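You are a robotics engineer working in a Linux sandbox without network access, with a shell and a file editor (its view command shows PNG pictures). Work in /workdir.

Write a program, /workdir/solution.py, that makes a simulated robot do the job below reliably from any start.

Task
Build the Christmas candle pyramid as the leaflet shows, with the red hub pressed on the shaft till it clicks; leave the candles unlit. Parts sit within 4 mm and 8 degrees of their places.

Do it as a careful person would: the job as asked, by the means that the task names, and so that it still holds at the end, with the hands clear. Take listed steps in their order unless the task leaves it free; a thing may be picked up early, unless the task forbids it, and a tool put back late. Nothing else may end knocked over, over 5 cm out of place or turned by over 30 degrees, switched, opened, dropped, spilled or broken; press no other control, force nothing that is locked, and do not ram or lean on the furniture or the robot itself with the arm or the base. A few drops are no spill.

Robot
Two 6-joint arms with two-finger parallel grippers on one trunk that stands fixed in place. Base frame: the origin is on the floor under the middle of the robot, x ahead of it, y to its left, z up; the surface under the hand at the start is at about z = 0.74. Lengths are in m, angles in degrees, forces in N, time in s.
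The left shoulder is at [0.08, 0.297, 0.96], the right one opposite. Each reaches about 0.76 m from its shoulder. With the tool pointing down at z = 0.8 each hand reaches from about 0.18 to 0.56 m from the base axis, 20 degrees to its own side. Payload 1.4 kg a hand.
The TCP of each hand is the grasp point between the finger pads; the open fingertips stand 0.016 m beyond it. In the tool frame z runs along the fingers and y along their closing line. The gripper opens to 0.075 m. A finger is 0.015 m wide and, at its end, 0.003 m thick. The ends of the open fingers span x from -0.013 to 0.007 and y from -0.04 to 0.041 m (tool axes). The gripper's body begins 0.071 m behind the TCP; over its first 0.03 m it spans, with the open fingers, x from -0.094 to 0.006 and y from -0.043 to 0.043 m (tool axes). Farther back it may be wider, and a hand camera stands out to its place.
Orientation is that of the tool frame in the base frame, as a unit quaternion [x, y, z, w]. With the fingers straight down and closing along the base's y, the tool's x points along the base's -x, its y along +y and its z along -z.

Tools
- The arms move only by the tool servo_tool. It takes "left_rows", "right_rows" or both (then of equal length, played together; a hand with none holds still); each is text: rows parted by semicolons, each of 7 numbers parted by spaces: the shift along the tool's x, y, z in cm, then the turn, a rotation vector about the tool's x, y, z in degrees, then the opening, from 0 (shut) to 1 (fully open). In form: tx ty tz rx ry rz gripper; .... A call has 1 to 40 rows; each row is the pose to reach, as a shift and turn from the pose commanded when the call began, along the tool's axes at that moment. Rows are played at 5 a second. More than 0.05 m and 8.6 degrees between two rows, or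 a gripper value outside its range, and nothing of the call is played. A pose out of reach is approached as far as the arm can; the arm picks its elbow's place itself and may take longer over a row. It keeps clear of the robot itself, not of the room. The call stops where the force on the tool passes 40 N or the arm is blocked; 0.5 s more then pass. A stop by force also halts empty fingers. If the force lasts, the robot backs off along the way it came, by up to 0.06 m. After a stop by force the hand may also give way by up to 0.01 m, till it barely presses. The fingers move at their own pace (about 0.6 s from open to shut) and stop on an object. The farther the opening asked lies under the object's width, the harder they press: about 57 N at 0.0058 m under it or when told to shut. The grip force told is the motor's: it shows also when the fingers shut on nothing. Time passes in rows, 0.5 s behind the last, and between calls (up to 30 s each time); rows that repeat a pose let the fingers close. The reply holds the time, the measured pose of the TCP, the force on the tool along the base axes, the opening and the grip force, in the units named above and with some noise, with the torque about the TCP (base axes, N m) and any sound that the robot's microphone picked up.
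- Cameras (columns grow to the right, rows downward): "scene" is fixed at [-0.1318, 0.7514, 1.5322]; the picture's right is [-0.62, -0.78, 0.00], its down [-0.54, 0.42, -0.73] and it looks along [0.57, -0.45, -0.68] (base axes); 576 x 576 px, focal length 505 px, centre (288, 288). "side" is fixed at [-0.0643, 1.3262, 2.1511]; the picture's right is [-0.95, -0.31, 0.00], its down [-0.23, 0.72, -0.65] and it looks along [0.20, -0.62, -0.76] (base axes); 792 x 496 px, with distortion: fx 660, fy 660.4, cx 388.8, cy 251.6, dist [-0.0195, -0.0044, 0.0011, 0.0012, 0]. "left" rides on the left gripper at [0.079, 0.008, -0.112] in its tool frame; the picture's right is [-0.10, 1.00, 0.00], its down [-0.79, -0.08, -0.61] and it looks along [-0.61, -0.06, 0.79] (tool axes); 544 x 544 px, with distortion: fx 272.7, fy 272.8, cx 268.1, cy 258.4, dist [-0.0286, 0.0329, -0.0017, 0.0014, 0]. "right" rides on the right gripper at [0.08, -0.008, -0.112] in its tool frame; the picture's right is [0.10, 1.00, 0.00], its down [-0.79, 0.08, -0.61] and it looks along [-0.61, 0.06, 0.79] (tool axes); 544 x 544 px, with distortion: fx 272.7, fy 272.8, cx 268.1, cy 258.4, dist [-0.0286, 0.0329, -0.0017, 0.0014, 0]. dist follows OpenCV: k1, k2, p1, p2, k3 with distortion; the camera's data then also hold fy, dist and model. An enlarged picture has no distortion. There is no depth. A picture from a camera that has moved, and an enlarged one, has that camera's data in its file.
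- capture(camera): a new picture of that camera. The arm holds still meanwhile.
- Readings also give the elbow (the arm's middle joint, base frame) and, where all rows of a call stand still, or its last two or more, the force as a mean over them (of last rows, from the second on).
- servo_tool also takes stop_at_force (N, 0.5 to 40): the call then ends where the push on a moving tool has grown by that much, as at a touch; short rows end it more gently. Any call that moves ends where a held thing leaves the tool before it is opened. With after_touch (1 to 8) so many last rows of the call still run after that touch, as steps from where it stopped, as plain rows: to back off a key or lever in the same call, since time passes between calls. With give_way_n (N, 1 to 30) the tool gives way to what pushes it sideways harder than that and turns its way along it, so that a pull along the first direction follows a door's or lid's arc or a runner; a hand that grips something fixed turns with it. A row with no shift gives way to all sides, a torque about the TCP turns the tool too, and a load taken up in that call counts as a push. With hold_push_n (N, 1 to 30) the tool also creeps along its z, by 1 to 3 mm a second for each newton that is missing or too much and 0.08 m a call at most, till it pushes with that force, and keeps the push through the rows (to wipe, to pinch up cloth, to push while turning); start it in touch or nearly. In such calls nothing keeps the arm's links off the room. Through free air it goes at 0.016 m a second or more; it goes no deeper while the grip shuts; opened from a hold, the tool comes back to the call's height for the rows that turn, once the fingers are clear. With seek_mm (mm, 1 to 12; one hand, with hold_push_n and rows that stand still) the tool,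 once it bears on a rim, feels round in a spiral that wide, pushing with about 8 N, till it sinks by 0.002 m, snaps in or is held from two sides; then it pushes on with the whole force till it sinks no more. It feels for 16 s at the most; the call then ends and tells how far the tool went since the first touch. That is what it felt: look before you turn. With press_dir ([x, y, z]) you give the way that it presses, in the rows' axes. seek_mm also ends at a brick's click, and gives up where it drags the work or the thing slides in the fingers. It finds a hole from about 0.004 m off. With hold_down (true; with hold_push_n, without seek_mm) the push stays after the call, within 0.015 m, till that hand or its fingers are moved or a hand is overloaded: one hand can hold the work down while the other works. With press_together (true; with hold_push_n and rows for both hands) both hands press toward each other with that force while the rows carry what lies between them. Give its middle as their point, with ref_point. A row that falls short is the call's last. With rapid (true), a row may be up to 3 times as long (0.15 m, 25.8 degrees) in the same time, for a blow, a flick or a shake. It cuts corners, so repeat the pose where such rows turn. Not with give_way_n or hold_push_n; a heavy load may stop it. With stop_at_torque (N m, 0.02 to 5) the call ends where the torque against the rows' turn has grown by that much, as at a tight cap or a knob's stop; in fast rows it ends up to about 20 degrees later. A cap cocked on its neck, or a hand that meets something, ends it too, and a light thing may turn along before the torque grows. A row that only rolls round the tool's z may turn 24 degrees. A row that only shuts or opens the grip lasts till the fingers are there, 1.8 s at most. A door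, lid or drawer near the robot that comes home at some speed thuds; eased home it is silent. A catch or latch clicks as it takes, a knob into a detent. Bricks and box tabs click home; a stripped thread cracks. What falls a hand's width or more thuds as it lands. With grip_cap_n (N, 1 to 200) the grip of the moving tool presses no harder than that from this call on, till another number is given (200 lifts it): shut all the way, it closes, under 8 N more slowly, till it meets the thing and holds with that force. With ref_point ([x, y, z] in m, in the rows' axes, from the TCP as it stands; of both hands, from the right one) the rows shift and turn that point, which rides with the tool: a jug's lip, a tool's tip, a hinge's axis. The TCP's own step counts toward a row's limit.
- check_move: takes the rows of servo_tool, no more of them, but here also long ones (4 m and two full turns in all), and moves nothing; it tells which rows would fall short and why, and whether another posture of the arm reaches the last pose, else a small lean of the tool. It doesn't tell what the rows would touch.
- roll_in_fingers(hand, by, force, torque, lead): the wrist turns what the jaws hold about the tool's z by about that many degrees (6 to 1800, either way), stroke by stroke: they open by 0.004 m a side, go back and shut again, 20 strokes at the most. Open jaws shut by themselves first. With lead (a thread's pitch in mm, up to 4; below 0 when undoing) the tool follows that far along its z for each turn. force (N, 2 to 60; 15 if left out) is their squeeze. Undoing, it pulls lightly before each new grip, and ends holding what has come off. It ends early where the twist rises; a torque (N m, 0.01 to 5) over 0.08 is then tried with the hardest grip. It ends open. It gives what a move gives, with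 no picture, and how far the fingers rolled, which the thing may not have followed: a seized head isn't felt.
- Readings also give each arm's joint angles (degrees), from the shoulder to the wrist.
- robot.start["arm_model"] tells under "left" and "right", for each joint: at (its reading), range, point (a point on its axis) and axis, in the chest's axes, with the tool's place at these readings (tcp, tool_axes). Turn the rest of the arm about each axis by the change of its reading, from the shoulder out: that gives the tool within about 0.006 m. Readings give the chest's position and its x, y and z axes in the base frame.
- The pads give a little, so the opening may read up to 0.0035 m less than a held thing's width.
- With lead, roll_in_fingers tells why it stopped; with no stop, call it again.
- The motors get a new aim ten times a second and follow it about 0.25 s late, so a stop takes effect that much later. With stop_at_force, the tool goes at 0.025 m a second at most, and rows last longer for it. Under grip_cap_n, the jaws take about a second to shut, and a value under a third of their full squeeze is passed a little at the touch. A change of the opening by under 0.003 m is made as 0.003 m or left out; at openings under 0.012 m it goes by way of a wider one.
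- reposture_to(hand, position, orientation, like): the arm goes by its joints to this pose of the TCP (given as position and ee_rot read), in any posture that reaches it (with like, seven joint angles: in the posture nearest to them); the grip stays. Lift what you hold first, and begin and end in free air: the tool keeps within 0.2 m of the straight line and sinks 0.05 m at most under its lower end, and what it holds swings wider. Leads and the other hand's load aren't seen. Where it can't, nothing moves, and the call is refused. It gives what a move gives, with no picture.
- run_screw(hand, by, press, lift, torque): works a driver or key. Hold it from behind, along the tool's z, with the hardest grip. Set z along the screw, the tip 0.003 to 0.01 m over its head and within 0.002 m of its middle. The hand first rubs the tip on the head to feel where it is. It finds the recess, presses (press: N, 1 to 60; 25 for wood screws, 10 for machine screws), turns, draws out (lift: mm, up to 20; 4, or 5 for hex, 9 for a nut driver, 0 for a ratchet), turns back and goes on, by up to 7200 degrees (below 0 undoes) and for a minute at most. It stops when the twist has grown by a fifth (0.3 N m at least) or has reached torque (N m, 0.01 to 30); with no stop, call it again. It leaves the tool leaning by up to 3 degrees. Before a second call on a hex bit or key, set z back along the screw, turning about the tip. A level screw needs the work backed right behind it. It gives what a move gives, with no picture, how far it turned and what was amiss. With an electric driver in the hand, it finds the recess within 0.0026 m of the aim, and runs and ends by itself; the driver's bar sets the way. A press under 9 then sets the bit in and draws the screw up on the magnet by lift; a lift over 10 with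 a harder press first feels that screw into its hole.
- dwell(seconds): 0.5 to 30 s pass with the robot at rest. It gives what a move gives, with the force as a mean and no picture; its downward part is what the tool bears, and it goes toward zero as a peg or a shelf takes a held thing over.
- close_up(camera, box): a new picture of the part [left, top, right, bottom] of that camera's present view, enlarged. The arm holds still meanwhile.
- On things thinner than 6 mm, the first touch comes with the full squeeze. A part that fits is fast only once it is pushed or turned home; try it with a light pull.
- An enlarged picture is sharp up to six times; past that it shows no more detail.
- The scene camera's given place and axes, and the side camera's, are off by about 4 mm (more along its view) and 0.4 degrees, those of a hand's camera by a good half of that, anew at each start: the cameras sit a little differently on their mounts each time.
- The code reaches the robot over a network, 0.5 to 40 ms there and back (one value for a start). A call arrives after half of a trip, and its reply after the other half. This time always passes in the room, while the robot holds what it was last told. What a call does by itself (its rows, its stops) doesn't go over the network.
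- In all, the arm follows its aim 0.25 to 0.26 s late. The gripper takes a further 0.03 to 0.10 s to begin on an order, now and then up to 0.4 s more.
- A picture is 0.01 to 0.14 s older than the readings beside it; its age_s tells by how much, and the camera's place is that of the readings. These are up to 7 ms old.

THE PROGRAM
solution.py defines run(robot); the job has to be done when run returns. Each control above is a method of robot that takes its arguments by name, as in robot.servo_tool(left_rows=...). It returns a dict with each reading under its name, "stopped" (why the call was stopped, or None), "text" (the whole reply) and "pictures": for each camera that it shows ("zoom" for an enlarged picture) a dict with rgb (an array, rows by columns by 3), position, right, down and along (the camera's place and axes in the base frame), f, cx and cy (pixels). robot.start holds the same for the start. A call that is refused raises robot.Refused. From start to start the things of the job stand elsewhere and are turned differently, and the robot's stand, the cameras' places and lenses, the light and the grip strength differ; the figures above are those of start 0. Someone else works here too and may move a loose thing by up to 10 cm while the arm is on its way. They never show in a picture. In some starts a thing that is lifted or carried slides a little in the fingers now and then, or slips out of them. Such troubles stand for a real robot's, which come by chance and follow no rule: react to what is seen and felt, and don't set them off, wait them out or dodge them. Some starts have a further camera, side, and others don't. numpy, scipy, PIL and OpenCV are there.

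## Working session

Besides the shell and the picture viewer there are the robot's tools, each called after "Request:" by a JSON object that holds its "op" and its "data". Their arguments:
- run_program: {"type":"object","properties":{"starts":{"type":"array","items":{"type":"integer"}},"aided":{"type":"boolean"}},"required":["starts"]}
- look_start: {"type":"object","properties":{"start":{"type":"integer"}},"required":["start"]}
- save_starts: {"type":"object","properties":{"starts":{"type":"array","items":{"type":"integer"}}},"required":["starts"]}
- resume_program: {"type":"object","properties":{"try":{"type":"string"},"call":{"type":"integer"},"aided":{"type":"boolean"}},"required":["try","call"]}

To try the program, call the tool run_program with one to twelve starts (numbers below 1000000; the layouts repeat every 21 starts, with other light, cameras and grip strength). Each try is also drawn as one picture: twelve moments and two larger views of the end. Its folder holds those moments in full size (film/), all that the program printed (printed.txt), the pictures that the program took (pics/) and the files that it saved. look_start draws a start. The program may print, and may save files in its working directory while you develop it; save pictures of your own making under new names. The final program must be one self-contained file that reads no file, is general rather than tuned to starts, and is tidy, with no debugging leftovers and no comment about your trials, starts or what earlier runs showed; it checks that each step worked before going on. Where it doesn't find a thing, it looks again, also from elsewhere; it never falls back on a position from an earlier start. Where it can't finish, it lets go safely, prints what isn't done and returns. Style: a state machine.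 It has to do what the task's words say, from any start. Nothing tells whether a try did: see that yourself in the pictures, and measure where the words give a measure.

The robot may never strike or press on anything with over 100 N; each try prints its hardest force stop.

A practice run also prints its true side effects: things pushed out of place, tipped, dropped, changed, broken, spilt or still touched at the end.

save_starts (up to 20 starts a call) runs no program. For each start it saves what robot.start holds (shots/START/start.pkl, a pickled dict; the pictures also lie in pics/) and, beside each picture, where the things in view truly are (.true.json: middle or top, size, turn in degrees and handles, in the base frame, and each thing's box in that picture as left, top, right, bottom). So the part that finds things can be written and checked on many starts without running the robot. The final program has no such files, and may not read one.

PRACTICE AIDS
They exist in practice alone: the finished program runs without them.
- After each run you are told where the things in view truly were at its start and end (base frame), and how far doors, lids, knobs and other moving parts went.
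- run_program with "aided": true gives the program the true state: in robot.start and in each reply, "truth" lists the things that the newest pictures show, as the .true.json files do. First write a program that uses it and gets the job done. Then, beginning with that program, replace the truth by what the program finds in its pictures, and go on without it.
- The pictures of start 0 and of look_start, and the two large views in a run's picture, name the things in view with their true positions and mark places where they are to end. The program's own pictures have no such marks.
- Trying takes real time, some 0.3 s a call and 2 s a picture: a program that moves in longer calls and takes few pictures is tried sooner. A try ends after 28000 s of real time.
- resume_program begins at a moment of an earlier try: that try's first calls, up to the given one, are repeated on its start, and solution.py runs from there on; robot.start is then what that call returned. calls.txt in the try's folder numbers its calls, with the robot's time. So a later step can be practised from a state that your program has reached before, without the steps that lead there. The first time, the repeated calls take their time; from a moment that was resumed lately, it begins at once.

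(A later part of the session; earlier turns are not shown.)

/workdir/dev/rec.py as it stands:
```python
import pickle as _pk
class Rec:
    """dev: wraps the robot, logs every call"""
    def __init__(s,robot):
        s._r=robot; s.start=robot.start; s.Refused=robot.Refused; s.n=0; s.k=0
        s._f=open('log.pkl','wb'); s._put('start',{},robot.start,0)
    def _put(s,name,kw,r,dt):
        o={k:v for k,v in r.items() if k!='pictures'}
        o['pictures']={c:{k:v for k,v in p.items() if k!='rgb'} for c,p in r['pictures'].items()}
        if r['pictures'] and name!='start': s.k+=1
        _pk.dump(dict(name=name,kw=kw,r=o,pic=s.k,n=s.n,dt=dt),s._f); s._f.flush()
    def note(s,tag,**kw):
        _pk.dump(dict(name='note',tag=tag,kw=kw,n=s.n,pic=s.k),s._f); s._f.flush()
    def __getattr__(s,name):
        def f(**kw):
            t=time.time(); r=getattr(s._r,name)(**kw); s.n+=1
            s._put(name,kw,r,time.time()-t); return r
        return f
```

```bash
cd /workdir && ls && wc -l src/* dev/*.py dev/*.sh && cat dev/mk.sh
```

```text
__pycache__
dev
pics
runs
shots
solution.py
src
start0
tmp
   189 src/a_geo.py
   213 src/b_shape.py
   138 src/c_parts.py
   308 src/d_see.py
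   251 src/e_find.py
   225 src/f_arm.py
   122 src/g_plan.py
   281 src/h_world.py
   211 src/i_grips.py
   193 src/j_hands.py
   156 src/k_job.py
    24 dev/base.py
    13 dev/c1.py
    13 dev/c10.py
     9 dev/c11.py
    10 dev/c12.py
     3 dev/c2.py
    24 dev/c3.py
     9 dev/c4.py
    16 dev/c5.py
    22 dev/c6.py
    20 dev/c7.py
    19 dev/c8.py
    11 dev/c9.py
    63 dev/dims.py
    22 dev/dry.py
    27 dev/expA.py
    19 dev/expB.py
    24 dev/expC.py
    42 dev/expD.py
     3 dev/expE.py
    22 dev/expF.py
    39 dev/f1.py
    28 dev/f2.py
    33 dev/fake.py
    67 dev/hook.py
     9 dev/jq.py
    10 dev/lk.py
    19 dev/logs.py
     7 dev/mm.py
    13 dev/mont.py
    46 dev/ortho.py
     8 dev/proj.py
    18 dev/rec.py
    18 dev/replay.py
    36 dev/simple.py
    18 dev/survey.py
    52 dev/sv.py
    28 dev/t1.py
    15 dev/t10.py
    20 dev/t11.py
    15 dev/t12.py
    33 dev/t2.py
    39 dev/t3.py
    34 dev/t4.py
    11 dev/t5.py
    10 dev/t6.py
    23 dev/t7.py
    21 dev/t8.py
    27 dev/t9.py
    11 dev/truths.py
    14 dev/tw.py
    10 dev/world.py
     7 dev/zoom.py
    13 dev/mk.sh
  3454 total
#!/bin/bash
# dev build: sources, hooks and extra lines; mk.sh [-s STOP] [-r RUN CALL] [files]
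cd /workdir; X=""
while [[ $1 == -* ]]; do case $1 in
 -s) X+="STOP_AT='$2'"$'\n'; shift 2;;
 -r) X+=$(python3 - <<P
import pickle,base64,glob
c=pickle.load(open(glob.glob('runs/$2*/ck%04d.pkl'%$3)[0],'rb')); c['pictures']={s:dict(a['lens']) for s,a in zip(('left','right'),c['arms'])}
print('RESUME=%r'%base64.b64encode(pickle.dumps(c)))
P
)$'\n'; shift 3;;
esac; done
(cat src/*.py dev/rec.py dev/hook.py; echo "$X"; cat /dev/null "$@") > solution.py; python3 -m py_compile solution.py
```

```bash
cd /workdir && cat src/a_geo.py src/b_shape.py src/c_parts.py
```

```text
import collections
import contextlib
import functools
import itertools
import math
import operator
import time

import cv2
import numpy as np
import scipy.fft
from scipy.sparse.csgraph import dijkstra
from scipy.spatial.transform import Rotation

cv2.setNumThreads(1)

# ---------------------------------------------------------------------------------------------
# Geometry. Poses are 4x4 matrices, lengths are in metres, angles in radians.
# ---------------------------------------------------------------------------------------------

MM = 0.001
DEG = math.pi / 180
EX, EY, EZ = np.eye(3)


def vec(*values):
    return np.array(values, float)


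def norm(v):
    return np.linalg.norm(v, axis=-1)


def unit(v):
    return v / np.maximum(norm(v), 1e-12)[..., None]


def wrap(angle, period=2 * math.pi):
    return (angle + period / 2) % period - period / 2


def rot(rotvec):
    return cv2.Rodrigues(np.asarray(rotvec, float))[0]


def rotvec(matrix):
    return Rotation.from_matrix(matrix).as_rotvec()


def rot_about(axis, angle):
    """Rotation matrices about the x, y or z axis (0, 1, 2), for any array of angles."""
    angle = np.asarray(angle, float)
    i, j = (axis + 1) % 3, (axis + 2) % 3
    out = np.zeros(angle.shape + (3, 3))
    out[..., axis, axis] = 1
    out[..., i, i] = out[..., j, j] = np.cos(angle)
    out[..., j, i] = np.sin(angle)
    out[..., i, j] = -np.sin(angle)
    return out


def rx(angle):
    return rot_about(0, angle)


def ry(angle):
    return rot_about(1, angle)


def rz(angle):
    return rot_about(2, angle)


def rot_between(a, b):
    """The shortest rotation that takes the unit vector a to the unit vector b."""
    axis = np.cross(a, b)
    if norm(axis) < 1e-9 and a @ b < 0:
        axis = np.cross(a, EX if abs(a[0]) < 0.9 else EY) * 1e-9
    return rot(unit(axis) * math.atan2(norm(axis), a @ b))


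def pose(position=(0, 0, 0), rotation=None):
    position = np.asarray(position, float)
    rotation = np.eye(3) if rotation is None else rotation
    out = np.zeros(np.broadcast_shapes(position.shape[:-1], rotation.shape[:-2]) + (4, 4))
    out[..., :3, :3] = rotation
    out[..., :3, 3] = position
    out[..., 3, 3] = 1
    return out


def inv(T):
    back = np.swapaxes(T[..., :3, :3], -1, -2)
    return pose(-(back @ T[..., :3, 3:])[..., 0], back)


def apply(T, points):
    """Points (n, 3) or one point, carried by one pose or by an array of poses."""
    points = np.asarray(points, float)
    if points.ndim == 1:
        return T[..., :3, :3] @ points + T[..., :3, 3]
    return points @ np.swapaxes(T[..., :3, :3], -1, -2) + T[..., None, :3, 3]


def shifted(T, shift):
    out = np.array(T)
    out[..., :3, 3] += shift
    return out


def turned(T, rotation, centre):
    return pose(centre - rotation @ centre, rotation) @ T


def nudged(T, step):
    """The pose shifted by step[:3] and turned about its own origin by step[3:], in the outer axes."""
    return pose(T[:3, 3] + step[:3], rot(step[3:]) @ T[:3, :3])


def gap(A, B):
    """The step that takes pose A to pose B."""
    return np.concatenate([B[:3, 3] - A[:3, 3], rotvec(B[:3, :3] @ A[:3, :3].T)])


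def yaw_of(T):
    return math.atan2(T[1, 0] - T[0, 1], T[0, 0] + T[1, 1])


def polar(radius, angle, z=0.0):
    return vec(radius * math.cos(angle), radius * math.sin(angle), z)


# ---------------------------------------------------------------------------------------------
# Arm kinematics. The six angles are swing, shoulder, elbow, wrist pitch, wrist yaw and roll,
# all zero with the upper arm upright, the forearm ahead and the fingers pointing down.
# ---------------------------------------------------------------------------------------------

SHOULDER_AHEAD = 0.02
UPPER_ARM = 0.264
FOREARM = vec(0.245, 0, 0.06)
WRIST_DROP = 0.074
WRIST_TO_TCP = vec(0.044, 0, 0.1663)
FINGERS_DOWN = np.diag([-1.0, 1.0, -1.0])
JOINT_LOW = vec(-148, -88, -88, -178, -88, -118) * DEG
JOINT_HIGH = vec(148, 118, 85, -2, 88, 118) * DEG


def arm_frames(root, q):
    """The joints' places (..., 6, 3), their axes (..., 6, 3) and the tool's pose."""
    q = np.asarray(q, float)
    swing = rz(q[..., 0])
    upper = swing @ ry(q[..., 1])
    fore = upper @ ry(q[..., 2])
    pitch = fore @ ry(q[..., 3])
    yaw = pitch @ rx(q[..., 4])
    tool = yaw @ rz(q[..., 5]) @ FINGERS_DOWN
    shoulder = root + swing[..., 0] * SHOULDER_AHEAD
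    elbow = shoulder + upper[..., 2] * UPPER_ARM
    knuckle = elbow + fore @ FOREARM
    wrist = knuckle - pitch[..., 2] * WRIST_DROP
    points = np.stack([root + 0 * wrist, shoulder, elbow, knuckle, wrist, wrist], -2)
    axes = np.stack([swing[..., 2]] + [swing[..., 1]] * 3 + [pitch[..., 0], yaw[..., 2]], -2)
    return points, axes, pose(wrist + tool @ WRIST_TO_TCP, tool)


def arm_angles(root, T):
    """Joint angles for tool poses, and the room left to the nearest limit (below 0: out of reach)."""
    wrist = T[..., :3, 3] - T[..., :3, :3] @ WRIST_TO_TCP - root
    swing = np.arctan2(wrist[..., 1], wrist[..., 0])
    M = rz(-swing) @ T[..., :3, :3] @ FINGERS_DOWN
    pitch = np.arctan2(M[..., 0, 2], M[..., 2, 2])
    yaw = -np.arcsin(np.clip(M[..., 1, 2], -1, 1))
    roll = np.arctan2(M[..., 1, 0], M[..., 1, 1])
    ahead = norm(wrist[..., :2]) - SHOULDER_AHEAD + WRIST_DROP * np.sin(pitch)
    up = wrist[..., 2] + WRIST_DROP * np.cos(pitch)
    fore = norm(FOREARM)
    cosine = (ahead ** 2 + up ** 2 - UPPER_ARM ** 2 - fore ** 2) / (2 * UPPER_ARM * fore)
    bend = np.arccos(np.clip(cosine, -1, 1))
    shoulder = np.arctan2(ahead, up) - np.arctan2(fore * np.sin(bend), UPPER_ARM + fore * np.cos(bend))
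    elbow = bend - math.atan2(FOREARM[0], FOREARM[2])
    q = np.stack([swing, shoulder, elbow, wrap(pitch - shoulder - elbow + math.pi / 2) - math.pi / 2,
                  yaw, roll], -1)
    room = np.minimum(q - JOINT_LOW, JOINT_HIGH - q).min(-1)
    return q, np.minimum(room, (0.97 - cosine) * 2)


def tool_axes(heading, lean, spin=0.0):
    """Fingers down with the camera behind, leaned toward the heading and spun about their own axis."""
    return rz(heading) @ ry(-np.asarray(lean)) @ rz(spin) @ FINGERS_DOWN


# ---------------------------------------------------------------------------------------------
# Shapes: edges for matching against pictures, convex cells for hiding and clearance.
# ---------------------------------------------------------------------------------------------

TEAK, PINE, RED, GREEN, WHITE, BLACK, TRAY, HOLE, BRASS, ORANGE = range(10)
CELL_FACES = 14
GOLDEN = 0.6180339887
FAR = 20 * MM
SPOKES = np.array(list(itertools.product((-1, -0.3, 0.3, 1), repeat=3)))


def ring(radius, count, start=0.0, centre=(0, 0)):
    angles = start + np.arange(count) * 2 * math.pi / count
    return np.stack([np.cos(angles), np.sin(angles)], 1) * radius + centre


def rectangle(x0, x1, y0, y1, bevel=0.0):
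    if not bevel:
        return vec((x0, y0), (x1, y0), (x1, y1), (x0, y1))
    return vec((x0 + bevel, y0), (x1 - bevel, y0), (x1, y0 + bevel), (x1, y1 - bevel),
               (x1 - bevel, y1), (x0 + bevel, y1), (x0, y1 - bevel), (x0, y0 + bevel))


def with_z(outline, z):
    return np.column_stack([outline, np.full(len(outline), float(z))])


def midpoints(length, spacing):
    count = max(1, round(length / spacing))
    return (np.arange(count) + 0.5) / count


def thinned(points, grain):
    return points[np.unique(np.round(points / grain) @ (1, 1e4, 1e8), return_index=True)[1]]


class Shape:
    """Built in millimetres, kept in metres."""

    def __init__(self, spacing=1.0, grain=4.0):
        self.spacing, self.grain, self.grid = spacing, grain, None
        self.edges, self.limbs, self.skin, self.spots = [], [], [], []
        self.planes, self.spheres, self.stuffs = [], [], []

    def edge(self, points, tangents, normal_a, normal_b, stuff_a, stuff_b=None):
        """Points where face a, to the tangent's left, meets face b. Without stuff_b: an outline only."""
        columns = [points * MM, tangents, normal_a, normal_b, [stuff_a], [-1 if stuff_b is None else stuff_b]]
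        self.edges.append(np.hstack([np.broadcast_to(c, (len(points), np.shape(c)[-1])) for c in columns]))

    def line(self, start, end, *faces):
        self.edge(start + midpoints(norm(end - start), self.spacing)[:, None] * (end - start),
                  unit(end - start), *faces)

    def patch(self, a, b, c, d):
        """Covers the face between the lines ab and cd with skin points."""
        u, v = (np.linspace(0, 1, 2 + int(max(norm(p), norm(q)) / self.grain * 1.5))
                for p, q in ((b - a, d - c), (c - a, d - b)))
        near, far = a + u[:, None] * (b - a), c + u[:, None] * (d - c)
        self.skin.append((near + v[:, None, None] * (far - near)).reshape(-1, 3) * MM)

    def cell(self, lower, upper, stuff):
        """A convex solid between two outlines that run anticlockwise; returns its faces' normals."""
        points = np.vstack([lower, upper])
        onward = np.roll(lower + upper, -1, 0) - lower - upper
        top = unit(np.cross(onward[0], onward[1]))
        normals = np.vstack([unit(np.cross(onward, upper - lower)), -top, top])
        planes = np.column_stack([normals, (points @ normals.T).max(0) * MM])
        self.planes.append(planes[np.arange(CELL_FACES) % len(planes)])
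        centre = (points.min(0) + points.max(0)) / 2
        self.spheres.append(np.append(centre, norm(points - centre).max()) * MM)
        self.stuffs.append(stuff)
        return normals

    def loft(self, lower, upper, stuff=None, sharp=True, foot=True, lid=True):
        """A convex solid with its edges; one that is not sharp shows only its outline."""
        normals = self.cell(lower, upper, stuff)
        crease = stuff if sharp else None
        count = len(lower)
        for i in range(count):
            j = (i + 1) % count
            self.patch(lower[i], lower[j], upper[i], upper[j])
            if lid:
                self.patch(upper[i], upper[j], upper.mean(0), upper.mean(0))
            if stuff is None:
                continue
            if lid:
                self.line(upper[i], upper[j], normals[-1], normals[i], stuff, crease)
            if foot:
                self.line(lower[i], lower[j], normals[i], normals[-2], stuff, crease)
            self.line(lower[j], upper[j], normals[i], normals[j], stuff, crease)
        return self

    def prism(self, outline, z0, z1, stuff=None, frame=np.eye(4), **style):
        return self.loft(apply(frame, with_z(outline, z0)), apply(frame, with_z(outline, z1)), stuff, **style)

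    def box(self, x0, x1, y0, y1, z0, z1, stuff=None, **style):
        return self.prism(rectangle(x0, x1, y0, y1), z0, z1, stuff, **style)

    def mark(self, outline, z, inside, outside):
        """A hole's rim or an inlay on a face that looks up."""
        points = with_z(outline, z)
        for start, end in zip(points, np.roll(points, -1, 0)):
            self.line(start, end, EZ, EZ, inside, outside)
        return self.spot(points.mean(0), inside)

    def disc(self, centre, radius, z, inside, outside):
        count = max(16, round(2 * math.pi * radius / self.spacing))
        self.edge(with_z(ring(radius, count, 0, centre), z), with_z(ring(1, count, math.pi / 2), 0),
                  EZ, EZ, inside, outside)
        return self.spot(vec(*centre, z), inside) if inside == HOLE else self

    def spot(self, point, stuff):
        """A small patch of colour that tells which way the shape is turned."""
        self.spots.append((point * MM, stuff))
        return self

    def lathe(self, profile, stuff, creases=()):
        """A turned solid about z. The profile holds (radius, z) from the foot up; creases index it."""
        profile = np.array(profile, float)
        profile = np.vstack([(0, profile[0, 1]), profile, (0, profile[-1, 1])])
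        steps = np.diff(profile, axis=0)
        normals = unit(np.column_stack([steps[:, 1], -steps[:, 0]]))
        for k, (start, step, normal) in enumerate(zip(profile, steps, normals)):
            if step[1] > 0:
                along = start + midpoints(norm(step), self.spacing)[:, None] * step
                self.limbs.append(np.column_stack([along * MM, np.tile([*normal, stuff], (len(along), 1))]))
                end = start + step
                self.cell(with_z(ring(start[0], 12), start[1]), with_z(ring(end[0], 12), end[1]), stuff)
            for radius, z in start + np.linspace(0, 1, 1 + int(norm(step) / 4), endpoint=False)[:, None] * step:
                self.skin.append(with_z(ring(radius, 3 + int(radius * 1.5), z), z) * MM)
            bulge = k and steps[k - 1, 0] * step[1] - steps[k - 1, 1] * step[0] > 0
            if bulge or k - 1 in creases:
                count = max(12, round(2 * math.pi * start[0] / self.spacing))
                above, below = (with_z(ring(n[0], count), n[1]) for n in (normal, normals[k - 1]))
                self.edge(with_z(ring(start[0], count), start[1]), with_z(ring(1, count, math.pi / 2), 0),
                          above, below, stuff, stuff if k - 1 in creases else None)
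        return self

    def done(self, symmetry=1):
        self.symmetry = symmetry
        self.edges = np.vstack(self.edges or [np.zeros((0, 14))])
        self.limbs = np.vstack(self.limbs or [np.zeros((0, 5))])
        self.planes, self.spheres = np.array(self.planes), np.array(self.spheres)
        skin = np.vstack(self.skin)
        self.corners = skin[np.unique((skin @ SPOKES.T).argmax(0))]
        self.skin = np.vstack([thinned(skin, self.grain * MM), self.corners])
        self.flat = self.stuffs[0] == PINE and not len(self.limbs)
        self.centre = (self.skin.min(0) + self.skin.max(0)) / 2
        self.radius = norm(self.skin - self.centre).max()
        return self

    def outline(self, eye):
        """What shows from eye: points, tangents, the stuff to the left and right (-1: open), and a lottery."""
        point, tangent, a, b = (self.edges[:, k:k + 3] for k in (0, 3, 6, 9))
        stuff_a, stuff_b = self.edges[:, 12], self.edges[:, 13]
        sight = unit(eye - point)
        face_a, face_b = (a * sight).sum(1), (b * sight).sum(1)
        only_a, only_b = (face_a > 0) & (face_b <= 0), (face_b > 0) & (face_a <= 0)
        both = (face_a > 0) & (face_b > 0) & (stuff_b >= 0)
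        keep = np.flatnonzero(only_a | only_b | both)
        flip = only_b[keep] | (both & (face_a < 0.06) & (face_b > face_a))[keep]
        own = np.where(flip & (stuff_b[keep] >= 0), stuff_b[keep], stuff_a[keep])
        other = np.where((both & (np.minimum(face_a, face_b) > 0.06))[keep], stuff_b[keep], -1)
        found = [(point[keep], tangent[keep] * np.where(flip, -1, 1)[:, None], own, other, keep)]
        radius, z, out, up, stuff = self.limbs.T
        cosine = (out * radius + up * (z - eye[2])) / (out * max(math.hypot(*eye[:2]), 1e-9))
        keep = np.flatnonzero(np.abs(cosine) < 1)
        for side in (1, -1):
            angle = math.atan2(eye[1], eye[0]) + side * np.arccos(cosine[keep])
            way = np.column_stack([np.cos(angle), np.sin(angle)])
            found.append((np.column_stack([way * radius[keep, None], z[keep]]),
                          side * np.column_stack([-way * up[keep, None], out[keep]]),
                          stuff[keep], np.full(len(keep), -1), keep))
        point, tangent, own, other, index = (np.concatenate(column) for column in zip(*found))
        return point, tangent, own.astype(int), other.astype(int), index * GOLDEN % 1

    def hides(self, eye, points, margin):
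        """Which points lie behind the solid, grown by margin, as seen from eye."""
        rays = points - eye
        length = norm(rays)
        rays = rays / length[:, None]
        centres = self.spheres[:, :3] - eye
        along = rays @ centres.T
        reach = self.spheres[:, 3] + max(margin, 0) * 1.7
        i, k = np.nonzero(((centres ** 2).sum(1) - along ** 2 < reach ** 2) & (along - reach < length[:, None]))
        planes = self.planes[k]
        rate = np.einsum('pfd,pd->pf', planes[..., :3], rays[i])
        cross = (planes[..., 3] + margin - planes[..., :3] @ eye) / np.where(np.abs(rate) < 1e-9, 1e-9, rate)
        enter = np.where(rate <= -1e-9, cross, 0).max(1, initial=0)
        leave = np.where(rate > -1e-9, cross, np.inf).min(1, initial=np.inf)
        hidden = np.zeros(len(points), bool)
        hidden[i[(enter < leave) & (enter < length[i] - 4 * max(margin, 0))]] = True
        return hidden

    def distance(self, points):
        """How far points lie outside the solid (below 0: inside), up to FAR, read from a grid."""
        if self.grid is None:
            self.step = max(1.0 * MM, np.prod(np.ptp(self.skin, axis=0) + 2 * FAR) ** (1 / 3) / 100)
            self.corner = np.float32(self.skin.min(0) - FAR - self.step)
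            axes = [np.arange(low, high + FAR + 2 * self.step, self.step, dtype=np.float32)
                    for low, high in zip(self.corner, self.skin.max(0))]
            self.grid = np.full([len(axis) for axis in axes], FAR, np.float32)
            for planes, sphere in zip(np.float32(self.planes), self.spheres):
                window = tuple(slice(*np.searchsorted(axis, (c - sphere[3] - FAR, c + sphere[3] + FAR)))
                               for axis, c in zip(axes, sphere))
                x, y, z = np.ix_(*(axis[part] for axis, part in zip(axes, window)))
                depth = functools.reduce(np.maximum, (a * x + b * y + (c * z - d) for a, b, c, d in planes))
                self.grid[window] = np.minimum(self.grid[window], depth)
            self.grid[[0, -1]] = self.grid[:, [0, -1]] = self.grid[:, :, [0, -1]] = FAR
        index = ((points - self.corner) * np.float32(1 / self.step) + np.float32(0.5)).astype(np.int32)
        return self.grid.take(np.ravel_multi_index(np.moveaxis(index, -1, 0), self.grid.shape, mode='clip'))


# ---------------------------------------------------------------------------------------------
# The kit. The world frame is the tray's: origin on its top, x away from the robot, y to the left.
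# ---------------------------------------------------------------------------------------------

TABLE_EDGE = -265 * MM
D = dict(tx0=-212, tx1=129.6, ty0=-380, ty1=380, tz=9,
         prx=-88, prw=14, pry0=-290, pry1=-124, prz=12,
         crx=-162, crw=14, cry0=-215, cry1=-39, crz=12,
         frx=-162, frw=16, fry0=-16, fry1=128, frz=10, fh=3.5,
         ax0=-153, ax1=-127.4, ay0=153, ay1=337, az=20, sx=-140.1, sl=6.1, sw=3.9, rx=-93.1, rw=2.8, rz=19.8, step=136,
         bh=18, ba=102.7, bp=73.5, bpr=4.6, bc=85, bcr=7.4, bcb=15, b0=4.2, b0b=8,
         ch=9, cw=10.7, cl=85.2, cr=5, cb=5.5, cc=17, cc2=13.7, cz=11.5, cH=24, c0=4.9,
         dr=55.9, dz0=12.4, dz1=21.7, dh=35, dhr=3.4, sr=3.9, sz=163.8, tr=2.5,
         hr=28.7, hh=19, hs0=13.2, hs1=24.8, hsw=3.7, kr=7.2, kz=37,
         px0=-5.1, pl=56.7, pw=5, pz0=13, pz1=23.7, pt=5.1, ptw=3.1, pa=30.5, pbz=18.3, pk=1.0,
         ph=[(52.3, 9), (96, 21.8), (99.5, 21.4), (102.4, 19.4), (106.8, 12.8), (110.7, 4.7)])


def tray_shape():
    d = D
    s = Shape(2.5, 4.5).box(d['tx0'], d['tx1'], d['ty0'], d['ty1'], -d['tz'], 0, TRAY, foot=False)
    s.box(d['prx'] - d['prw'], d['prx'] + d['prw'], d['pry0'], d['pry1'], 0, d['prz'], TRAY)
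    s.box(d['crx'] - d['crw'], d['crx'] + d['crw'], d['cry0'], d['cry1'], 0, d['crz'], TRAY)
    s.box(d['frx'] - d['frw'], d['frx'] + d['frw'], d['fry0'], d['fry1'], 0, d['frz'], TRAY)
    for y in (0, 56, 112):
        s.disc((d['frx'], y), d['fh'], d['frz'], HOLE, TRAY)
    for x in (0, d['step']):
        s.box(x + d['ax0'], x + d['ax1'], d['ay0'], d['ay1'], 0, d['az'], TRAY)
        s.box(x + d['rx'] - d['rw'], x + d['rx'] + d['rw'], d['ay0'], d['ay1'], 0, d['rz'], TRAY)
        for y in (170, 245, 320):
            s.mark(rectangle(x + d['sx'] - d['sl'], x + d['sx'] + d['sl'], y - d['sw'], y + d['sw']), d['az'], HOLE, TRAY)
    return s.done()


def base_shape():
    d = D
    s = Shape(1.5, 5).prism(ring(d['ba'] / math.cos(math.pi / 8), 8, math.pi / 8), 0, d['bh'], TEAK)
    for centre in ring(d['bp'], 4, math.pi / 4):
        s.disc(centre, d['bpr'], d['bh'], HOLE, TEAK)
    for centre in ring(d['bc'], 4):
        s.disc(centre, d['bcr'], d['bh'], HOLE, BRASS).disc(centre, d['bcb'], d['bh'], BRASS, TEAK)
    return s.disc((0, 0), d['b0'], d['bh'], HOLE, BRASS).disc((0, 0), d['b0b'], d['bh'], BRASS, TEAK).done(4)


def cross_shape():
    d = D
    s = Shape()
    for k in range(2):
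        s.prism(rectangle(-d['cl'], d['cl'], -d['cw'], d['cw'], d['cb']), 0, d['ch'], TEAK,
                pose(rotation=rz((k + 0.5) * math.pi / 2)))
    for centre in ring(d['bp'], 4, math.pi / 4):
        s.disc(centre, d['cr'], d['ch'], HOLE, TEAK)
    s.lathe([(d['cc'], 0), (d['cc'], d['ch']), (d['cc2'], d['cz']), (d['cc2'], d['cH'] - 1.5), (d['cc2'] - 1.5, d['cH'])], TEAK)
    return s.disc((0, 0), d['c0'], d['cH'], HOLE, TEAK).done(4)


def turntable_shape():
    d = D
    s = Shape().lathe([(d['dr'], d['dz0']), (d['dr'], d['dz1'])], WHITE, creases=(1,))
    s.lathe([(2.5, 0), (3.7, 2), (3.7, d['dz0'])], PINE)
    s.lathe([(4, d['dz1']), (4, 163), (3, 164), (2.5, 164), (2.5, 177.6), (1.3, 180)], PINE)
    for centre in ring(d['dh'], 3, math.pi):
        s.disc(centre, d['dhr'], d['dz1'], HOLE, WHITE)
    return s.done(3)


def hub_shape():
    d = D
    s = Shape().lathe([(d['hr'], 0), (d['hr'], d['hh'])], RED, creases=(1,))
    s.lathe([(d['kr'], d['hh']), (d['kr'], d['kz'] - 3), (d['kr'] - 3, d['kz'])], RED)
    for k in range(6):
        s.mark(rectangle(d['hs0'], d['hs1'], -d['hsw'], d['hsw']) @ rz(k * math.pi / 3)[:2, :2].T, d['hh'], HOLE, RED)
    return s.done(6)


def pillar_shape():
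    half = [(8, 10), (8, 24.3), (5.6, 28.5), (7.6, 33.3), (5.6, 38.5), (7.5, 48.5)]
    return Shape().lathe([(2.6, 0), (4, 1.8), (4, 10)] + half + [(r, 136 - z) for r, z in half[::-1]]
                         + [(4, 126), (4, 135), (2.5, 137)], PINE).done()


def candle_shape():
    return Shape().lathe([(5.8, 0), (7, 1.5), (7, 66), (1.3, 74)], RED).done()


def tree_shape():
    s = Shape().lathe([(1.8, 0), (3, 1.2), (3, 7), (9, 7), (9, 10), (4.5, 10), (4.5, 15)], PINE)
    return s.lathe([(15, 15), (15, 23.6), (10.5, 28), (12, 28), (12, 36.7), (7.7, 41), (9, 41), (9, 49.7), (5, 54),
                    (6, 54), (0.7, 67)], GREEN).done()


def snowman_shape():
    """It faces along x."""
    s = Shape().lathe([(1.8, 0), (3, 1.2), (3, 7)], PINE)
    s.lathe([(8.6, 7), (11.9, 10.8), (13.7, 15), (14, 19.2), (13.2, 23.5), (11, 27.7), (8.6, 30.2)], WHITE)
    s.lathe([(9.2, 30.2), (9.2, 32.6)], RED).lathe([(8, 32.6), (9.5, 35.4), (10, 38.4), (9.4, 41.7), (7.6, 45)], WHITE)
    for radius, angle, z in ((14.6, 0, 19), (13.5, 0, 24.5), (10, 21, 42), (10, -21, 42)):
        s.spot(polar(radius, angle * DEG, z), HOLE)
    for radius in (11, 12, 13, 14):
        s.spot(vec(radius, 0, 38.5), ORANGE)
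    return s.lathe([(11, 45), (11, 47.4), (7, 47.4), (7, 59)], BLACK).done()


def paddle_shape():
    """Origin at the middle of the tenon's end; x along the stem, z up."""
    d = D
    s = Shape()
    along = pose((0, 0, 0), vec((0, 0, 1), (1, 0, 0), (0, 1, 0)))
    s.prism(rectangle(-d['pw'], d['pw'], d['pz0'], d['pz1'], 0.7), d['px0'], d['pl'], PINE, along, sharp=False)
    s.box(-d['pt'], d['pt'], -d['ptw'], d['ptw'], 0, d['pz0'], PINE, sharp=False)
    half = np.array(d['ph'], float)
    s.prism(np.vstack([half * (1, -1), half[::-1]]), -d['pk'], d['pk'], PINE, pose((0, 0, d['pbz']), rx(d['pa'] * DEG)), sharp=False)
    return s.done()


def finger_shape(side):
    """The finger on the tool's +y or -y side, measured from its pad."""
    s = Shape(1.5)
    cuts = [with_z(rectangle(back, 6, *sorted((side * inner, side * outer))), z) for z, back, inner, outer in
            ((14.5, -6.4, 0, 2.7), (-12, -30, 0.9, 7.1), (-50, -64, 2.7, 23.2), (-63.5, -97, 2.7, 24.5))]
    for upper, lower in zip(cuts, cuts[1:]):
        s.loft(lower, upper, BLACK, sharp=False, foot=False, lid=upper is cuts[0])
    s.box(-97, 7, *sorted((side * -8, side * 25)), -72, -63.5)
    return s.done()


def palm_shape():
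    """The gripper's body and motor."""
    s = Shape(grain=7).box(-95, 7, -44, 44, -92, -64).box(-95, -70, -16, 16, -112, -92)
    return s.prism(ring(30, 12, 0, (-44, 0)), -196, -92).done()


def camera_shape():
    """The hand camera on its stalk, in the tool's axes but from the lens."""
    s = Shape().box(-98, 0, -6, 6, -18, -6)
    return s.box(-12, 12, -14, 14, -26, -3, frame=pose(rotation=ry(-38 * DEG))).done()
```

```bash
cd /workdir && cat src/d_see.py
```

```text
# ---------------------------------------------------------------------------------------------
# Seeing: frames with uncertain poses are fitted so that their shapes' edges lie on the pictures'.
# ---------------------------------------------------------------------------------------------

def spread(shift, turn):
    """A pose's covariance from its deviations in millimetres and degrees, for all axes or each."""
    return np.diag(np.concatenate([np.ones(3) * shift * MM, np.ones(3) * turn * DEG]) ** 2 + 1e-12)


class Frame:
    """A pose within a parent frame, perhaps with a shape."""

    def __init__(self, local, parent=None, shape=None):
        self.local, self.parent, self.shape = np.array(local), parent, shape

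    @property
    def T(self):
        return self.local if self.parent is None else self.parent.T @ self.local

    @property
    def middle(self):
        return apply(self.T, self.shape.centre)

    def chain(self):
        return [self] + (self.parent.chain() if self.parent else [])

    def attach(self, parent):
        self.local = self.T if parent is None else inv(parent.T) @ self.T
        self.parent = parent


def camera_pose(picture):
    u, _, v = np.linalg.svd(np.column_stack([picture['right'], picture['down'], picture['along']]))
    return pose(picture['position'], u @ v)


def log_colour(rgb):
    """Brightness, warmth (red over blue) and hue (purple over green), all as logarithms."""
    return np.log(rgb + np.float32(8)) @ np.float32([(1 / 3, 1, 1), (1 / 3, 0, -2), (1 / 3, -1, 1)])


GREY = 140
CONTRAST = np.float32((1, 1.4, 1.4))
COLOUR_RANGES = np.float32([
    [(2.8, 0.4, 0.04), (5.5, 1.3, 0.42)],        # TEAK
    [(3.4, 0.3, -0.22), (5.6, 1.08, 0.0)],       # PINE
    [(2.8, 0.75, 0.75), (5.2, 2.2, 2.2)],        # RED
    [(2.6, -0.25, -1.6), (4.7, 0.15, -0.7)],     # GREEN
    [(4.2, 0.04, -0.05), (6.0, 0.18, 0.05)],     # WHITE
    [(1.0, 0.0, -0.1), (4.5, 0.2, 0.12)],        # BLACK
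    [(1.0, -0.25, -0.12), (5.5, 0.04, 0.06)],    # TRAY
    [(1.0, -1.0, -1.0), (3.9, 2.2, 2.2)],        # HOLE
    [(4.0, 0.0, -0.65), (6.0, 1.3, 0.05)],       # BRASS
    [(3.5, 0.8, -0.25), (5.4, 2.0, 0.35)]])      # ORANGE


def resemblance(logs, stuff, softness=(0.4, 0.14, 0.1)):
    """How well balanced colours suit a stuff, from 0 to 1."""
    ranges = COLOUR_RANGES[stuff]
    excess = np.maximum(np.maximum(ranges[..., 0, :] - logs, logs - ranges[..., 1, :]), 0)
    return 1 / (1 + excess ** 2 @ np.float32(softness) ** -2)


class View:
    """A picture and the frame of its camera. Pixels here are those of a lens without distortion.
    The gain, once it is known, makes the tray a neutral GREY."""

    def __init__(self, picture, camera, gain=None):
        self.camera, self.gain, self.blinds = camera, gain, []
        self.rgb = np.asarray(picture['rgb'], np.uint8)
        self.size = vec(*self.rgb.shape[1::-1])
        self.focal = vec(picture['f'], picture.get('fy', picture['f']))
        self.middle = vec(picture['cx'], picture['cy'])
        self.dist = picture.get('dist')
        self.levels = [self.rgb]

    def keep(self, blinds):
        """Fixes the camera where it is now, with the solids that are in its way and may move on."""
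        self.camera, self.blinds = Frame(self.camera.T), [Frame(solid.T, None, solid.shape) for solid in blinds]
        return self

    def shows(self, points, solids=()):
        shown = self.inside(self.pixels(points)[0], 5)
        for solid in [*self.blinds, *solids]:
            back, margin = inv(solid.T), 2 * MM if solid in self.blinds else -0.2 * MM
            shown[shown] = ~solid.shape.hides(apply(back, self.camera.T[:3, 3]), apply(back, points[shown]), margin)
        return shown

    def pixels(self, points):
        seen = apply(inv(self.camera.T), points)
        depth = np.maximum(seen[..., 2], 1e-3)
        return seen[..., :2] / depth[..., None] * self.focal + self.middle, depth

    def rays(self, pixels):
        flat = (pixels - self.middle) / self.focal
        return unit(np.concatenate([flat, np.ones(flat.shape[:-1] + (1,))], -1) @ self.camera.T[:3, :3].T)

    def on_level(self, pixels, z):
        rays, eye = self.rays(pixels), self.camera.T[:3, 3]
        return eye + rays * ((z - eye[2]) / np.minimum(rays[..., 2:], -1e-3))

    def inside(self, pixels, border=0):
        return ((pixels > border) & (pixels < self.size - border)).all(-1)

    def distorted(self, pixels):
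        if self.dist is None:
            return pixels
        k1, k2, p1, p2, k3 = self.dist
        x, y = np.moveaxis(np.clip((pixels - self.middle) / self.focal, -2, 2), -1, 0)
        r2 = x * x + y * y
        scale = 1 + r2 * (k1 + r2 * (k2 + r2 * k3))
        return np.stack([x * scale + 2 * p1 * x * y + p2 * (r2 + 2 * x * x),
                         y * scale + 2 * p2 * x * y + p1 * (r2 + 2 * y * y)], -1) * self.focal + self.middle

    def sample(self, pixels, level=0):
        """Colours at a two-dimensional array of pixels, blurred by halving the picture level times."""
        while len(self.levels) <= level:
            self.levels.append(cv2.pyrDown(self.levels[-1]))
        where = ((self.distorted(pixels) - 0.5) / 2 ** level).astype(np.float32)
        colours = cv2.remap(self.levels[level], where, None, cv2.INTER_LINEAR, borderMode=cv2.BORDER_REPLICATE)
        return np.float32(colours) if self.gain is None else colours * self.gain

    def balance(self, tray):
        """Sets the gain from the brighter of the greyish pixels on the tray's top."""
        self.gain = None
        pixels = self.pixels(apply(tray.T, tray.shape.skin[np.abs(tray.shape.skin[:, 2]) < 0.1 * MM]))[0]
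        colours = self.sample(pixels[self.inside(pixels, 5)][None])[0]
        logs = log_colour(colours)
        self.gain = GREY / np.median(colours[(norm(logs[:, 1:]) < 0.4) & (logs[:, 0] > np.percentile(logs[:, 0], 40))], 0)
        return self.gain


class Outline:
    """The points of some frames' edges that show in a view."""

    def __init__(self, view, frames, solids, spacing=5.0, most=150):
        self.view = view
        eye = view.camera.T[:3, 3]
        found = []
        for k, frame in enumerate(frames):
            T = frame.T
            local, tangent, own, other, lottery = frame.shape.outline(apply(inv(T), eye))
            point = apply(T, local)
            pixel, depth = view.pixels(point)
            step = view.pixels(point + tangent @ T[:3, :3].T * frame.shape.spacing * MM)[0] - pixel
            chance = np.where(view.inside(pixel, 5) & (depth > 0.03), norm(step) / spacing, 0)
            limit = most * (3 if frame.shape.radius > 0.1 else 1.5)
            keep = lottery < chance * min(1, limit / max(chance.sum(), 1))
            found.append((local[keep], point[keep], unit(step[keep]), own[keep], other[keep], np.full(keep.sum(), k)))
        local, point, tangent, own, other, owner = (np.concatenate(column) for column in zip(*found))
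        shown = np.ones(len(point), bool)
        for solid in [*solids, *view.blinds]:
            back = inv(solid.T)
            mine = owner == (frames.index(solid) if solid in frames else -1)
            for group, margin in ((mine, -0.25 * MM), (~mine, getattr(solid, 'blur', 0.6 * MM))):
                i = np.flatnonzero(group & shown)
                if len(i):
                    shown[i] = ~solid.shape.hides(apply(back, eye), apply(back, point[i]), margin)
        self.frames = frames
        self.local, self.tangent, self.own, self.other, self.owner = (
            column[shown] for column in (local, tangent, own, other, owner))
        self.normal = self.tangent[:, ::-1] * (-1, 1)
        self.pixel, self.depth = view.pixels(point[shown])

    def __len__(self):
        return len(self.owner)

    def points(self):
        poses = np.array([frame.T for frame in self.frames])[self.owner]
        return np.einsum('pij,pj->pi', poses[:, :3, :3], self.local) + poses[:, :3, 3]

    def linearise(self, free):
        """How far each point has moved along its normal, and how that changes with the free frames."""
        view, points = self.view, self.points()
        pixel, depth = view.pixels(points)
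        scaled = self.normal * view.focal
        slope = np.column_stack([scaled, -(self.normal * (pixel - view.middle)).sum(1)]) / depth[:, None]
        slope = slope @ view.camera.T[:3, :3].T
        jacobian = np.zeros((len(points), 6 * len(free)))
        chains, watcher = [frame.chain() for frame in self.frames], view.camera.chain()
        for k, frame in enumerate(free):
            sign = (np.array([frame in chain for chain in chains], int) - (frame in watcher))[self.owner]
            i = np.flatnonzero(sign)
            if len(i):
                axes = frame.parent.T[:3, :3] if frame.parent else np.eye(3)
                push = slope[i] * sign[i, None]
                jacobian[i, 6 * k:6 * k + 3] = push @ axes
                jacobian[i, 6 * k + 3:6 * k + 6] = np.cross(points[i] - frame.T[:3, 3], push) @ axes
        return ((pixel - self.pixel) * self.normal).sum(1), jacobian

    def measure(self, reach):
        """Finds the three likeliest edges within reach pixels across each point."""
        level = int(np.clip(math.ceil(math.log2(max(reach, 1) / 14)), 0, 3))
        self.reach, self.stride = reach, 2 ** level
        stride = self.stride
        half = math.ceil(reach / stride) + 3
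        line = self.pixel[:, None] + np.arange(-half, half + 1)[:, None] * stride * self.normal[:, None]
        before, middle, after = (self.view.sample(line + k * stride * self.tangent[:, None], level)
                                 for k in (-1.5, 0, 1.5))
        colour = (before + middle + after) / 3
        slope = norm(colour[:, 2:] - colour[:, :-2])
        sideways = norm(after - before)[:, 2:-2] * (2 / 3)
        left, peak, right = slope[:, :-2], slope[:, 1:-1], slope[:, 2:]
        logs = log_colour(colour)
        inner, outer = logs[:, :-4], logs[:, 4:]
        contrast = norm((outer - inner) * CONTRAST)
        score = contrast ** 2 / (contrast ** 2 + 0.15 ** 2) * peak ** 2 / (peak ** 2 + 4 * sideways ** 2 + 25)
        own, other = self.own[:, None], self.other[:, None]
        score *= np.where(own == HOLE, np.clip((outer[..., 0] - inner[..., 0]) / 0.2, 0.1, 1), 1)
        if self.view.gain is not None:
            beyond = resemblance(outer, np.where(other < 0, own, other))
            score *= np.where(own == HOLE, 1, resemblance(inner, own)) * np.where(other >= 0, beyond, 1 - 0.35 * beyond * (own != TRAY))
        score *= (peak > left) & (peak >= right) & self.view.inside(line[:, 2:-2], 2 * stride)
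        offset = np.arange(2 - half, half - 1) + (right - left) / np.maximum(2 * (2 * peak - left - right), 1e-6)
        best = np.argsort(-score, 1)[:, :3]
        self.score = np.take_along_axis(score, best, 1)
        self.offset = np.where(self.score > 0, np.take_along_axis(offset, best, 1), 0) * stride


class Fit:
    """Moves the free frames (a dict of each to its covariance) to match the views, pass by pass.
    Each pass looks for edges within its reach, in millimetres."""

    def __init__(self, views, frames, solids, free, reaches=(4, 1.5), most=150):
        self.free, self.rng = list(free), np.random.default_rng(0)
        priors = [frame.local.copy() for frame in self.free]
        self.information = np.zeros((6 * len(free),) * 2)
        for k, frame in enumerate(self.free):
            self.information[6 * k:6 * k + 6, 6 * k:6 * k + 6] = np.linalg.inv(free[frame])
        self.covariance = np.linalg.inv(self.information)
        for reach in reaches:
            self.outlines = [o for o in (Outline(view, frames, solids, most=most) for view in views) if len(o)]
            if not self.outlines:
                break
            for o in self.outlines:
                o.measure(max(3.0, reach * MM * o.view.focal[0] / np.median(o.depth)))
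            self.gather(frames)
            for shares in ((0.5, 0.35, 0.25, 0.18), (0.12, 0.12)):
                moved, jacobian = (np.concatenate(c) for c in zip(*(o.linearise(self.free) for o in self.outlines)))
                wish = np.concatenate([gap(frame.local, prior) for frame, prior in zip(self.free, priors)])
                miss, step = self.offset - moved[:, None], np.zeros(len(wish))
                if reach > 2 and len(shares) > 2:
                    for k in range(0, len(wish), 6):
                        step[k:k + 6] = self.explore(jacobian[:, k:k + 6], miss - (jacobian @ step)[:, None],
                                                     self.information[k:k + 6, k:k + 6], wish[k:k + 6])
                    shares = shares[2:]
                steps, stiffness = self.descend(step[None], slice(None), jacobian, miss, self.information, wish, shares)
                self.covariance = np.linalg.inv(stiffness[0])
                for frame, step in zip(self.free, steps.reshape(-1, 6)):
                    frame.local = nudged(frame.local, step)
            miss = (miss - (jacobian @ steps[0])[:, None]) / np.maximum(1.2 * self.stride, reach / 4 * self.scale)[:, None]
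            self.marks = (self.score * np.exp(-0.5 * miss ** 2)).max(1)
        self.frames = frames

    def gather(self, frames):
        """Pools the outlines' measurements. The errors of a shape don't average out over its points."""
        self.offset, self.score, self.owner = (np.concatenate([getattr(o, name) for o in self.outlines])
                                               for name in ('offset', 'score', 'owner'))
        self.reach, self.stride = (np.concatenate([np.full(len(o), getattr(o, name)) for o in self.outlines])
                                   for name in ('reach', 'stride'))
        self.scale = np.concatenate([o.view.focal[0] * MM / o.depth for o in self.outlines])
        worth = np.array([40 if frame.shape.radius > 0.1 else 20 for frame in frames])
        self.crowd = np.maximum(np.bincount(self.owner, minlength=len(frames)) / worth, 1)[self.owner]

    def likelihood(self, rows, miss, share):
        width = np.maximum(0.8 * self.stride[rows], self.reach[rows] * share)
        return self.score[rows] * np.exp(-0.5 * (miss / width[:, None]) ** 2), width

    def descend(self, steps, rows, jacobian, miss, information, wish, shares):
        """Improves several steps at once, trusting the edges within ever smaller shares of the reach."""
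        for share in shares:
            belief, width = self.likelihood(rows, miss - (steps @ jacobian.T)[..., None], share)
            noise = (1.5 * width) ** 2 + (0.3 * self.scale[rows]) ** 2 * self.crowd[rows]
            belief /= (belief.sum(-1, keepdims=True) + 0.08) * noise[:, None]
            stiffness = information + (jacobian.T * belief.sum(-1)[:, None]) @ jacobian
            pull = information @ wish + (belief * miss).sum(-1) @ jacobian
            steps = np.linalg.solve(stiffness, pull[..., None])[..., 0]
        return steps, stiffness

    def explore(self, jacobian, miss, information, wish, count=40):
        """The best step for one frame, among those that begin with a few edges drawn by lot."""
        rows = np.flatnonzero(jacobian.any(1) & (self.score[:, 0] > 0.15))
        if len(rows) < 8:
            return np.zeros(6)
        rows = rows[::1 + len(rows) // 300]
        jacobian, miss, score = jacobian[rows], miss[rows], self.score[rows]
        point, which = np.divmod(self.rng.choice(score.size, (count, 5), p=score.ravel() / score.sum()), 3)
        slopes = jacobian[point] / self.stride[rows][point, None] / 2
        pull = information @ wish + np.einsum('hpd,hp->hd', slopes, miss[point, which] / self.stride[rows][point] / 2)
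        steps = np.linalg.solve(information + np.swapaxes(slopes, 1, 2) @ slopes, pull[..., None])[..., 0]
        steps[0] = self.descend(np.zeros((1, 6)), rows, jacobian, miss, information, wish, (0.5, 0.35))[0]
        steps = self.descend(steps, rows, jacobian, miss, information, wish, (0.25, 0.18, 0.12))[0]
        belief = self.likelihood(rows, miss - (steps @ jacobian.T)[..., None], 0.1)[0].sum(-1)
        strain = np.einsum('hi,ij,hj->h', steps - wish, information, steps - wish)
        return steps[(np.log(belief + 0.08).sum(1) * min(1, 80 / len(rows)) - 6 * np.log1p(strain / 12)).argmax()]

    def support(self, frame=None):
        """The share of the frame's visible edge points that found an edge, and their number."""
        if not self.outlines:
            return 0.0, 0
        marks = self.marks if frame is None else self.marks[self.owner == self.frames.index(frame)]
        return (marks > 0.25).sum() / max(len(marks), 1), len(marks)

    def spread(self, frame):
        k = 6 * self.free.index(frame)
        return self.covariance[k:k + 6, k:k + 6]
```

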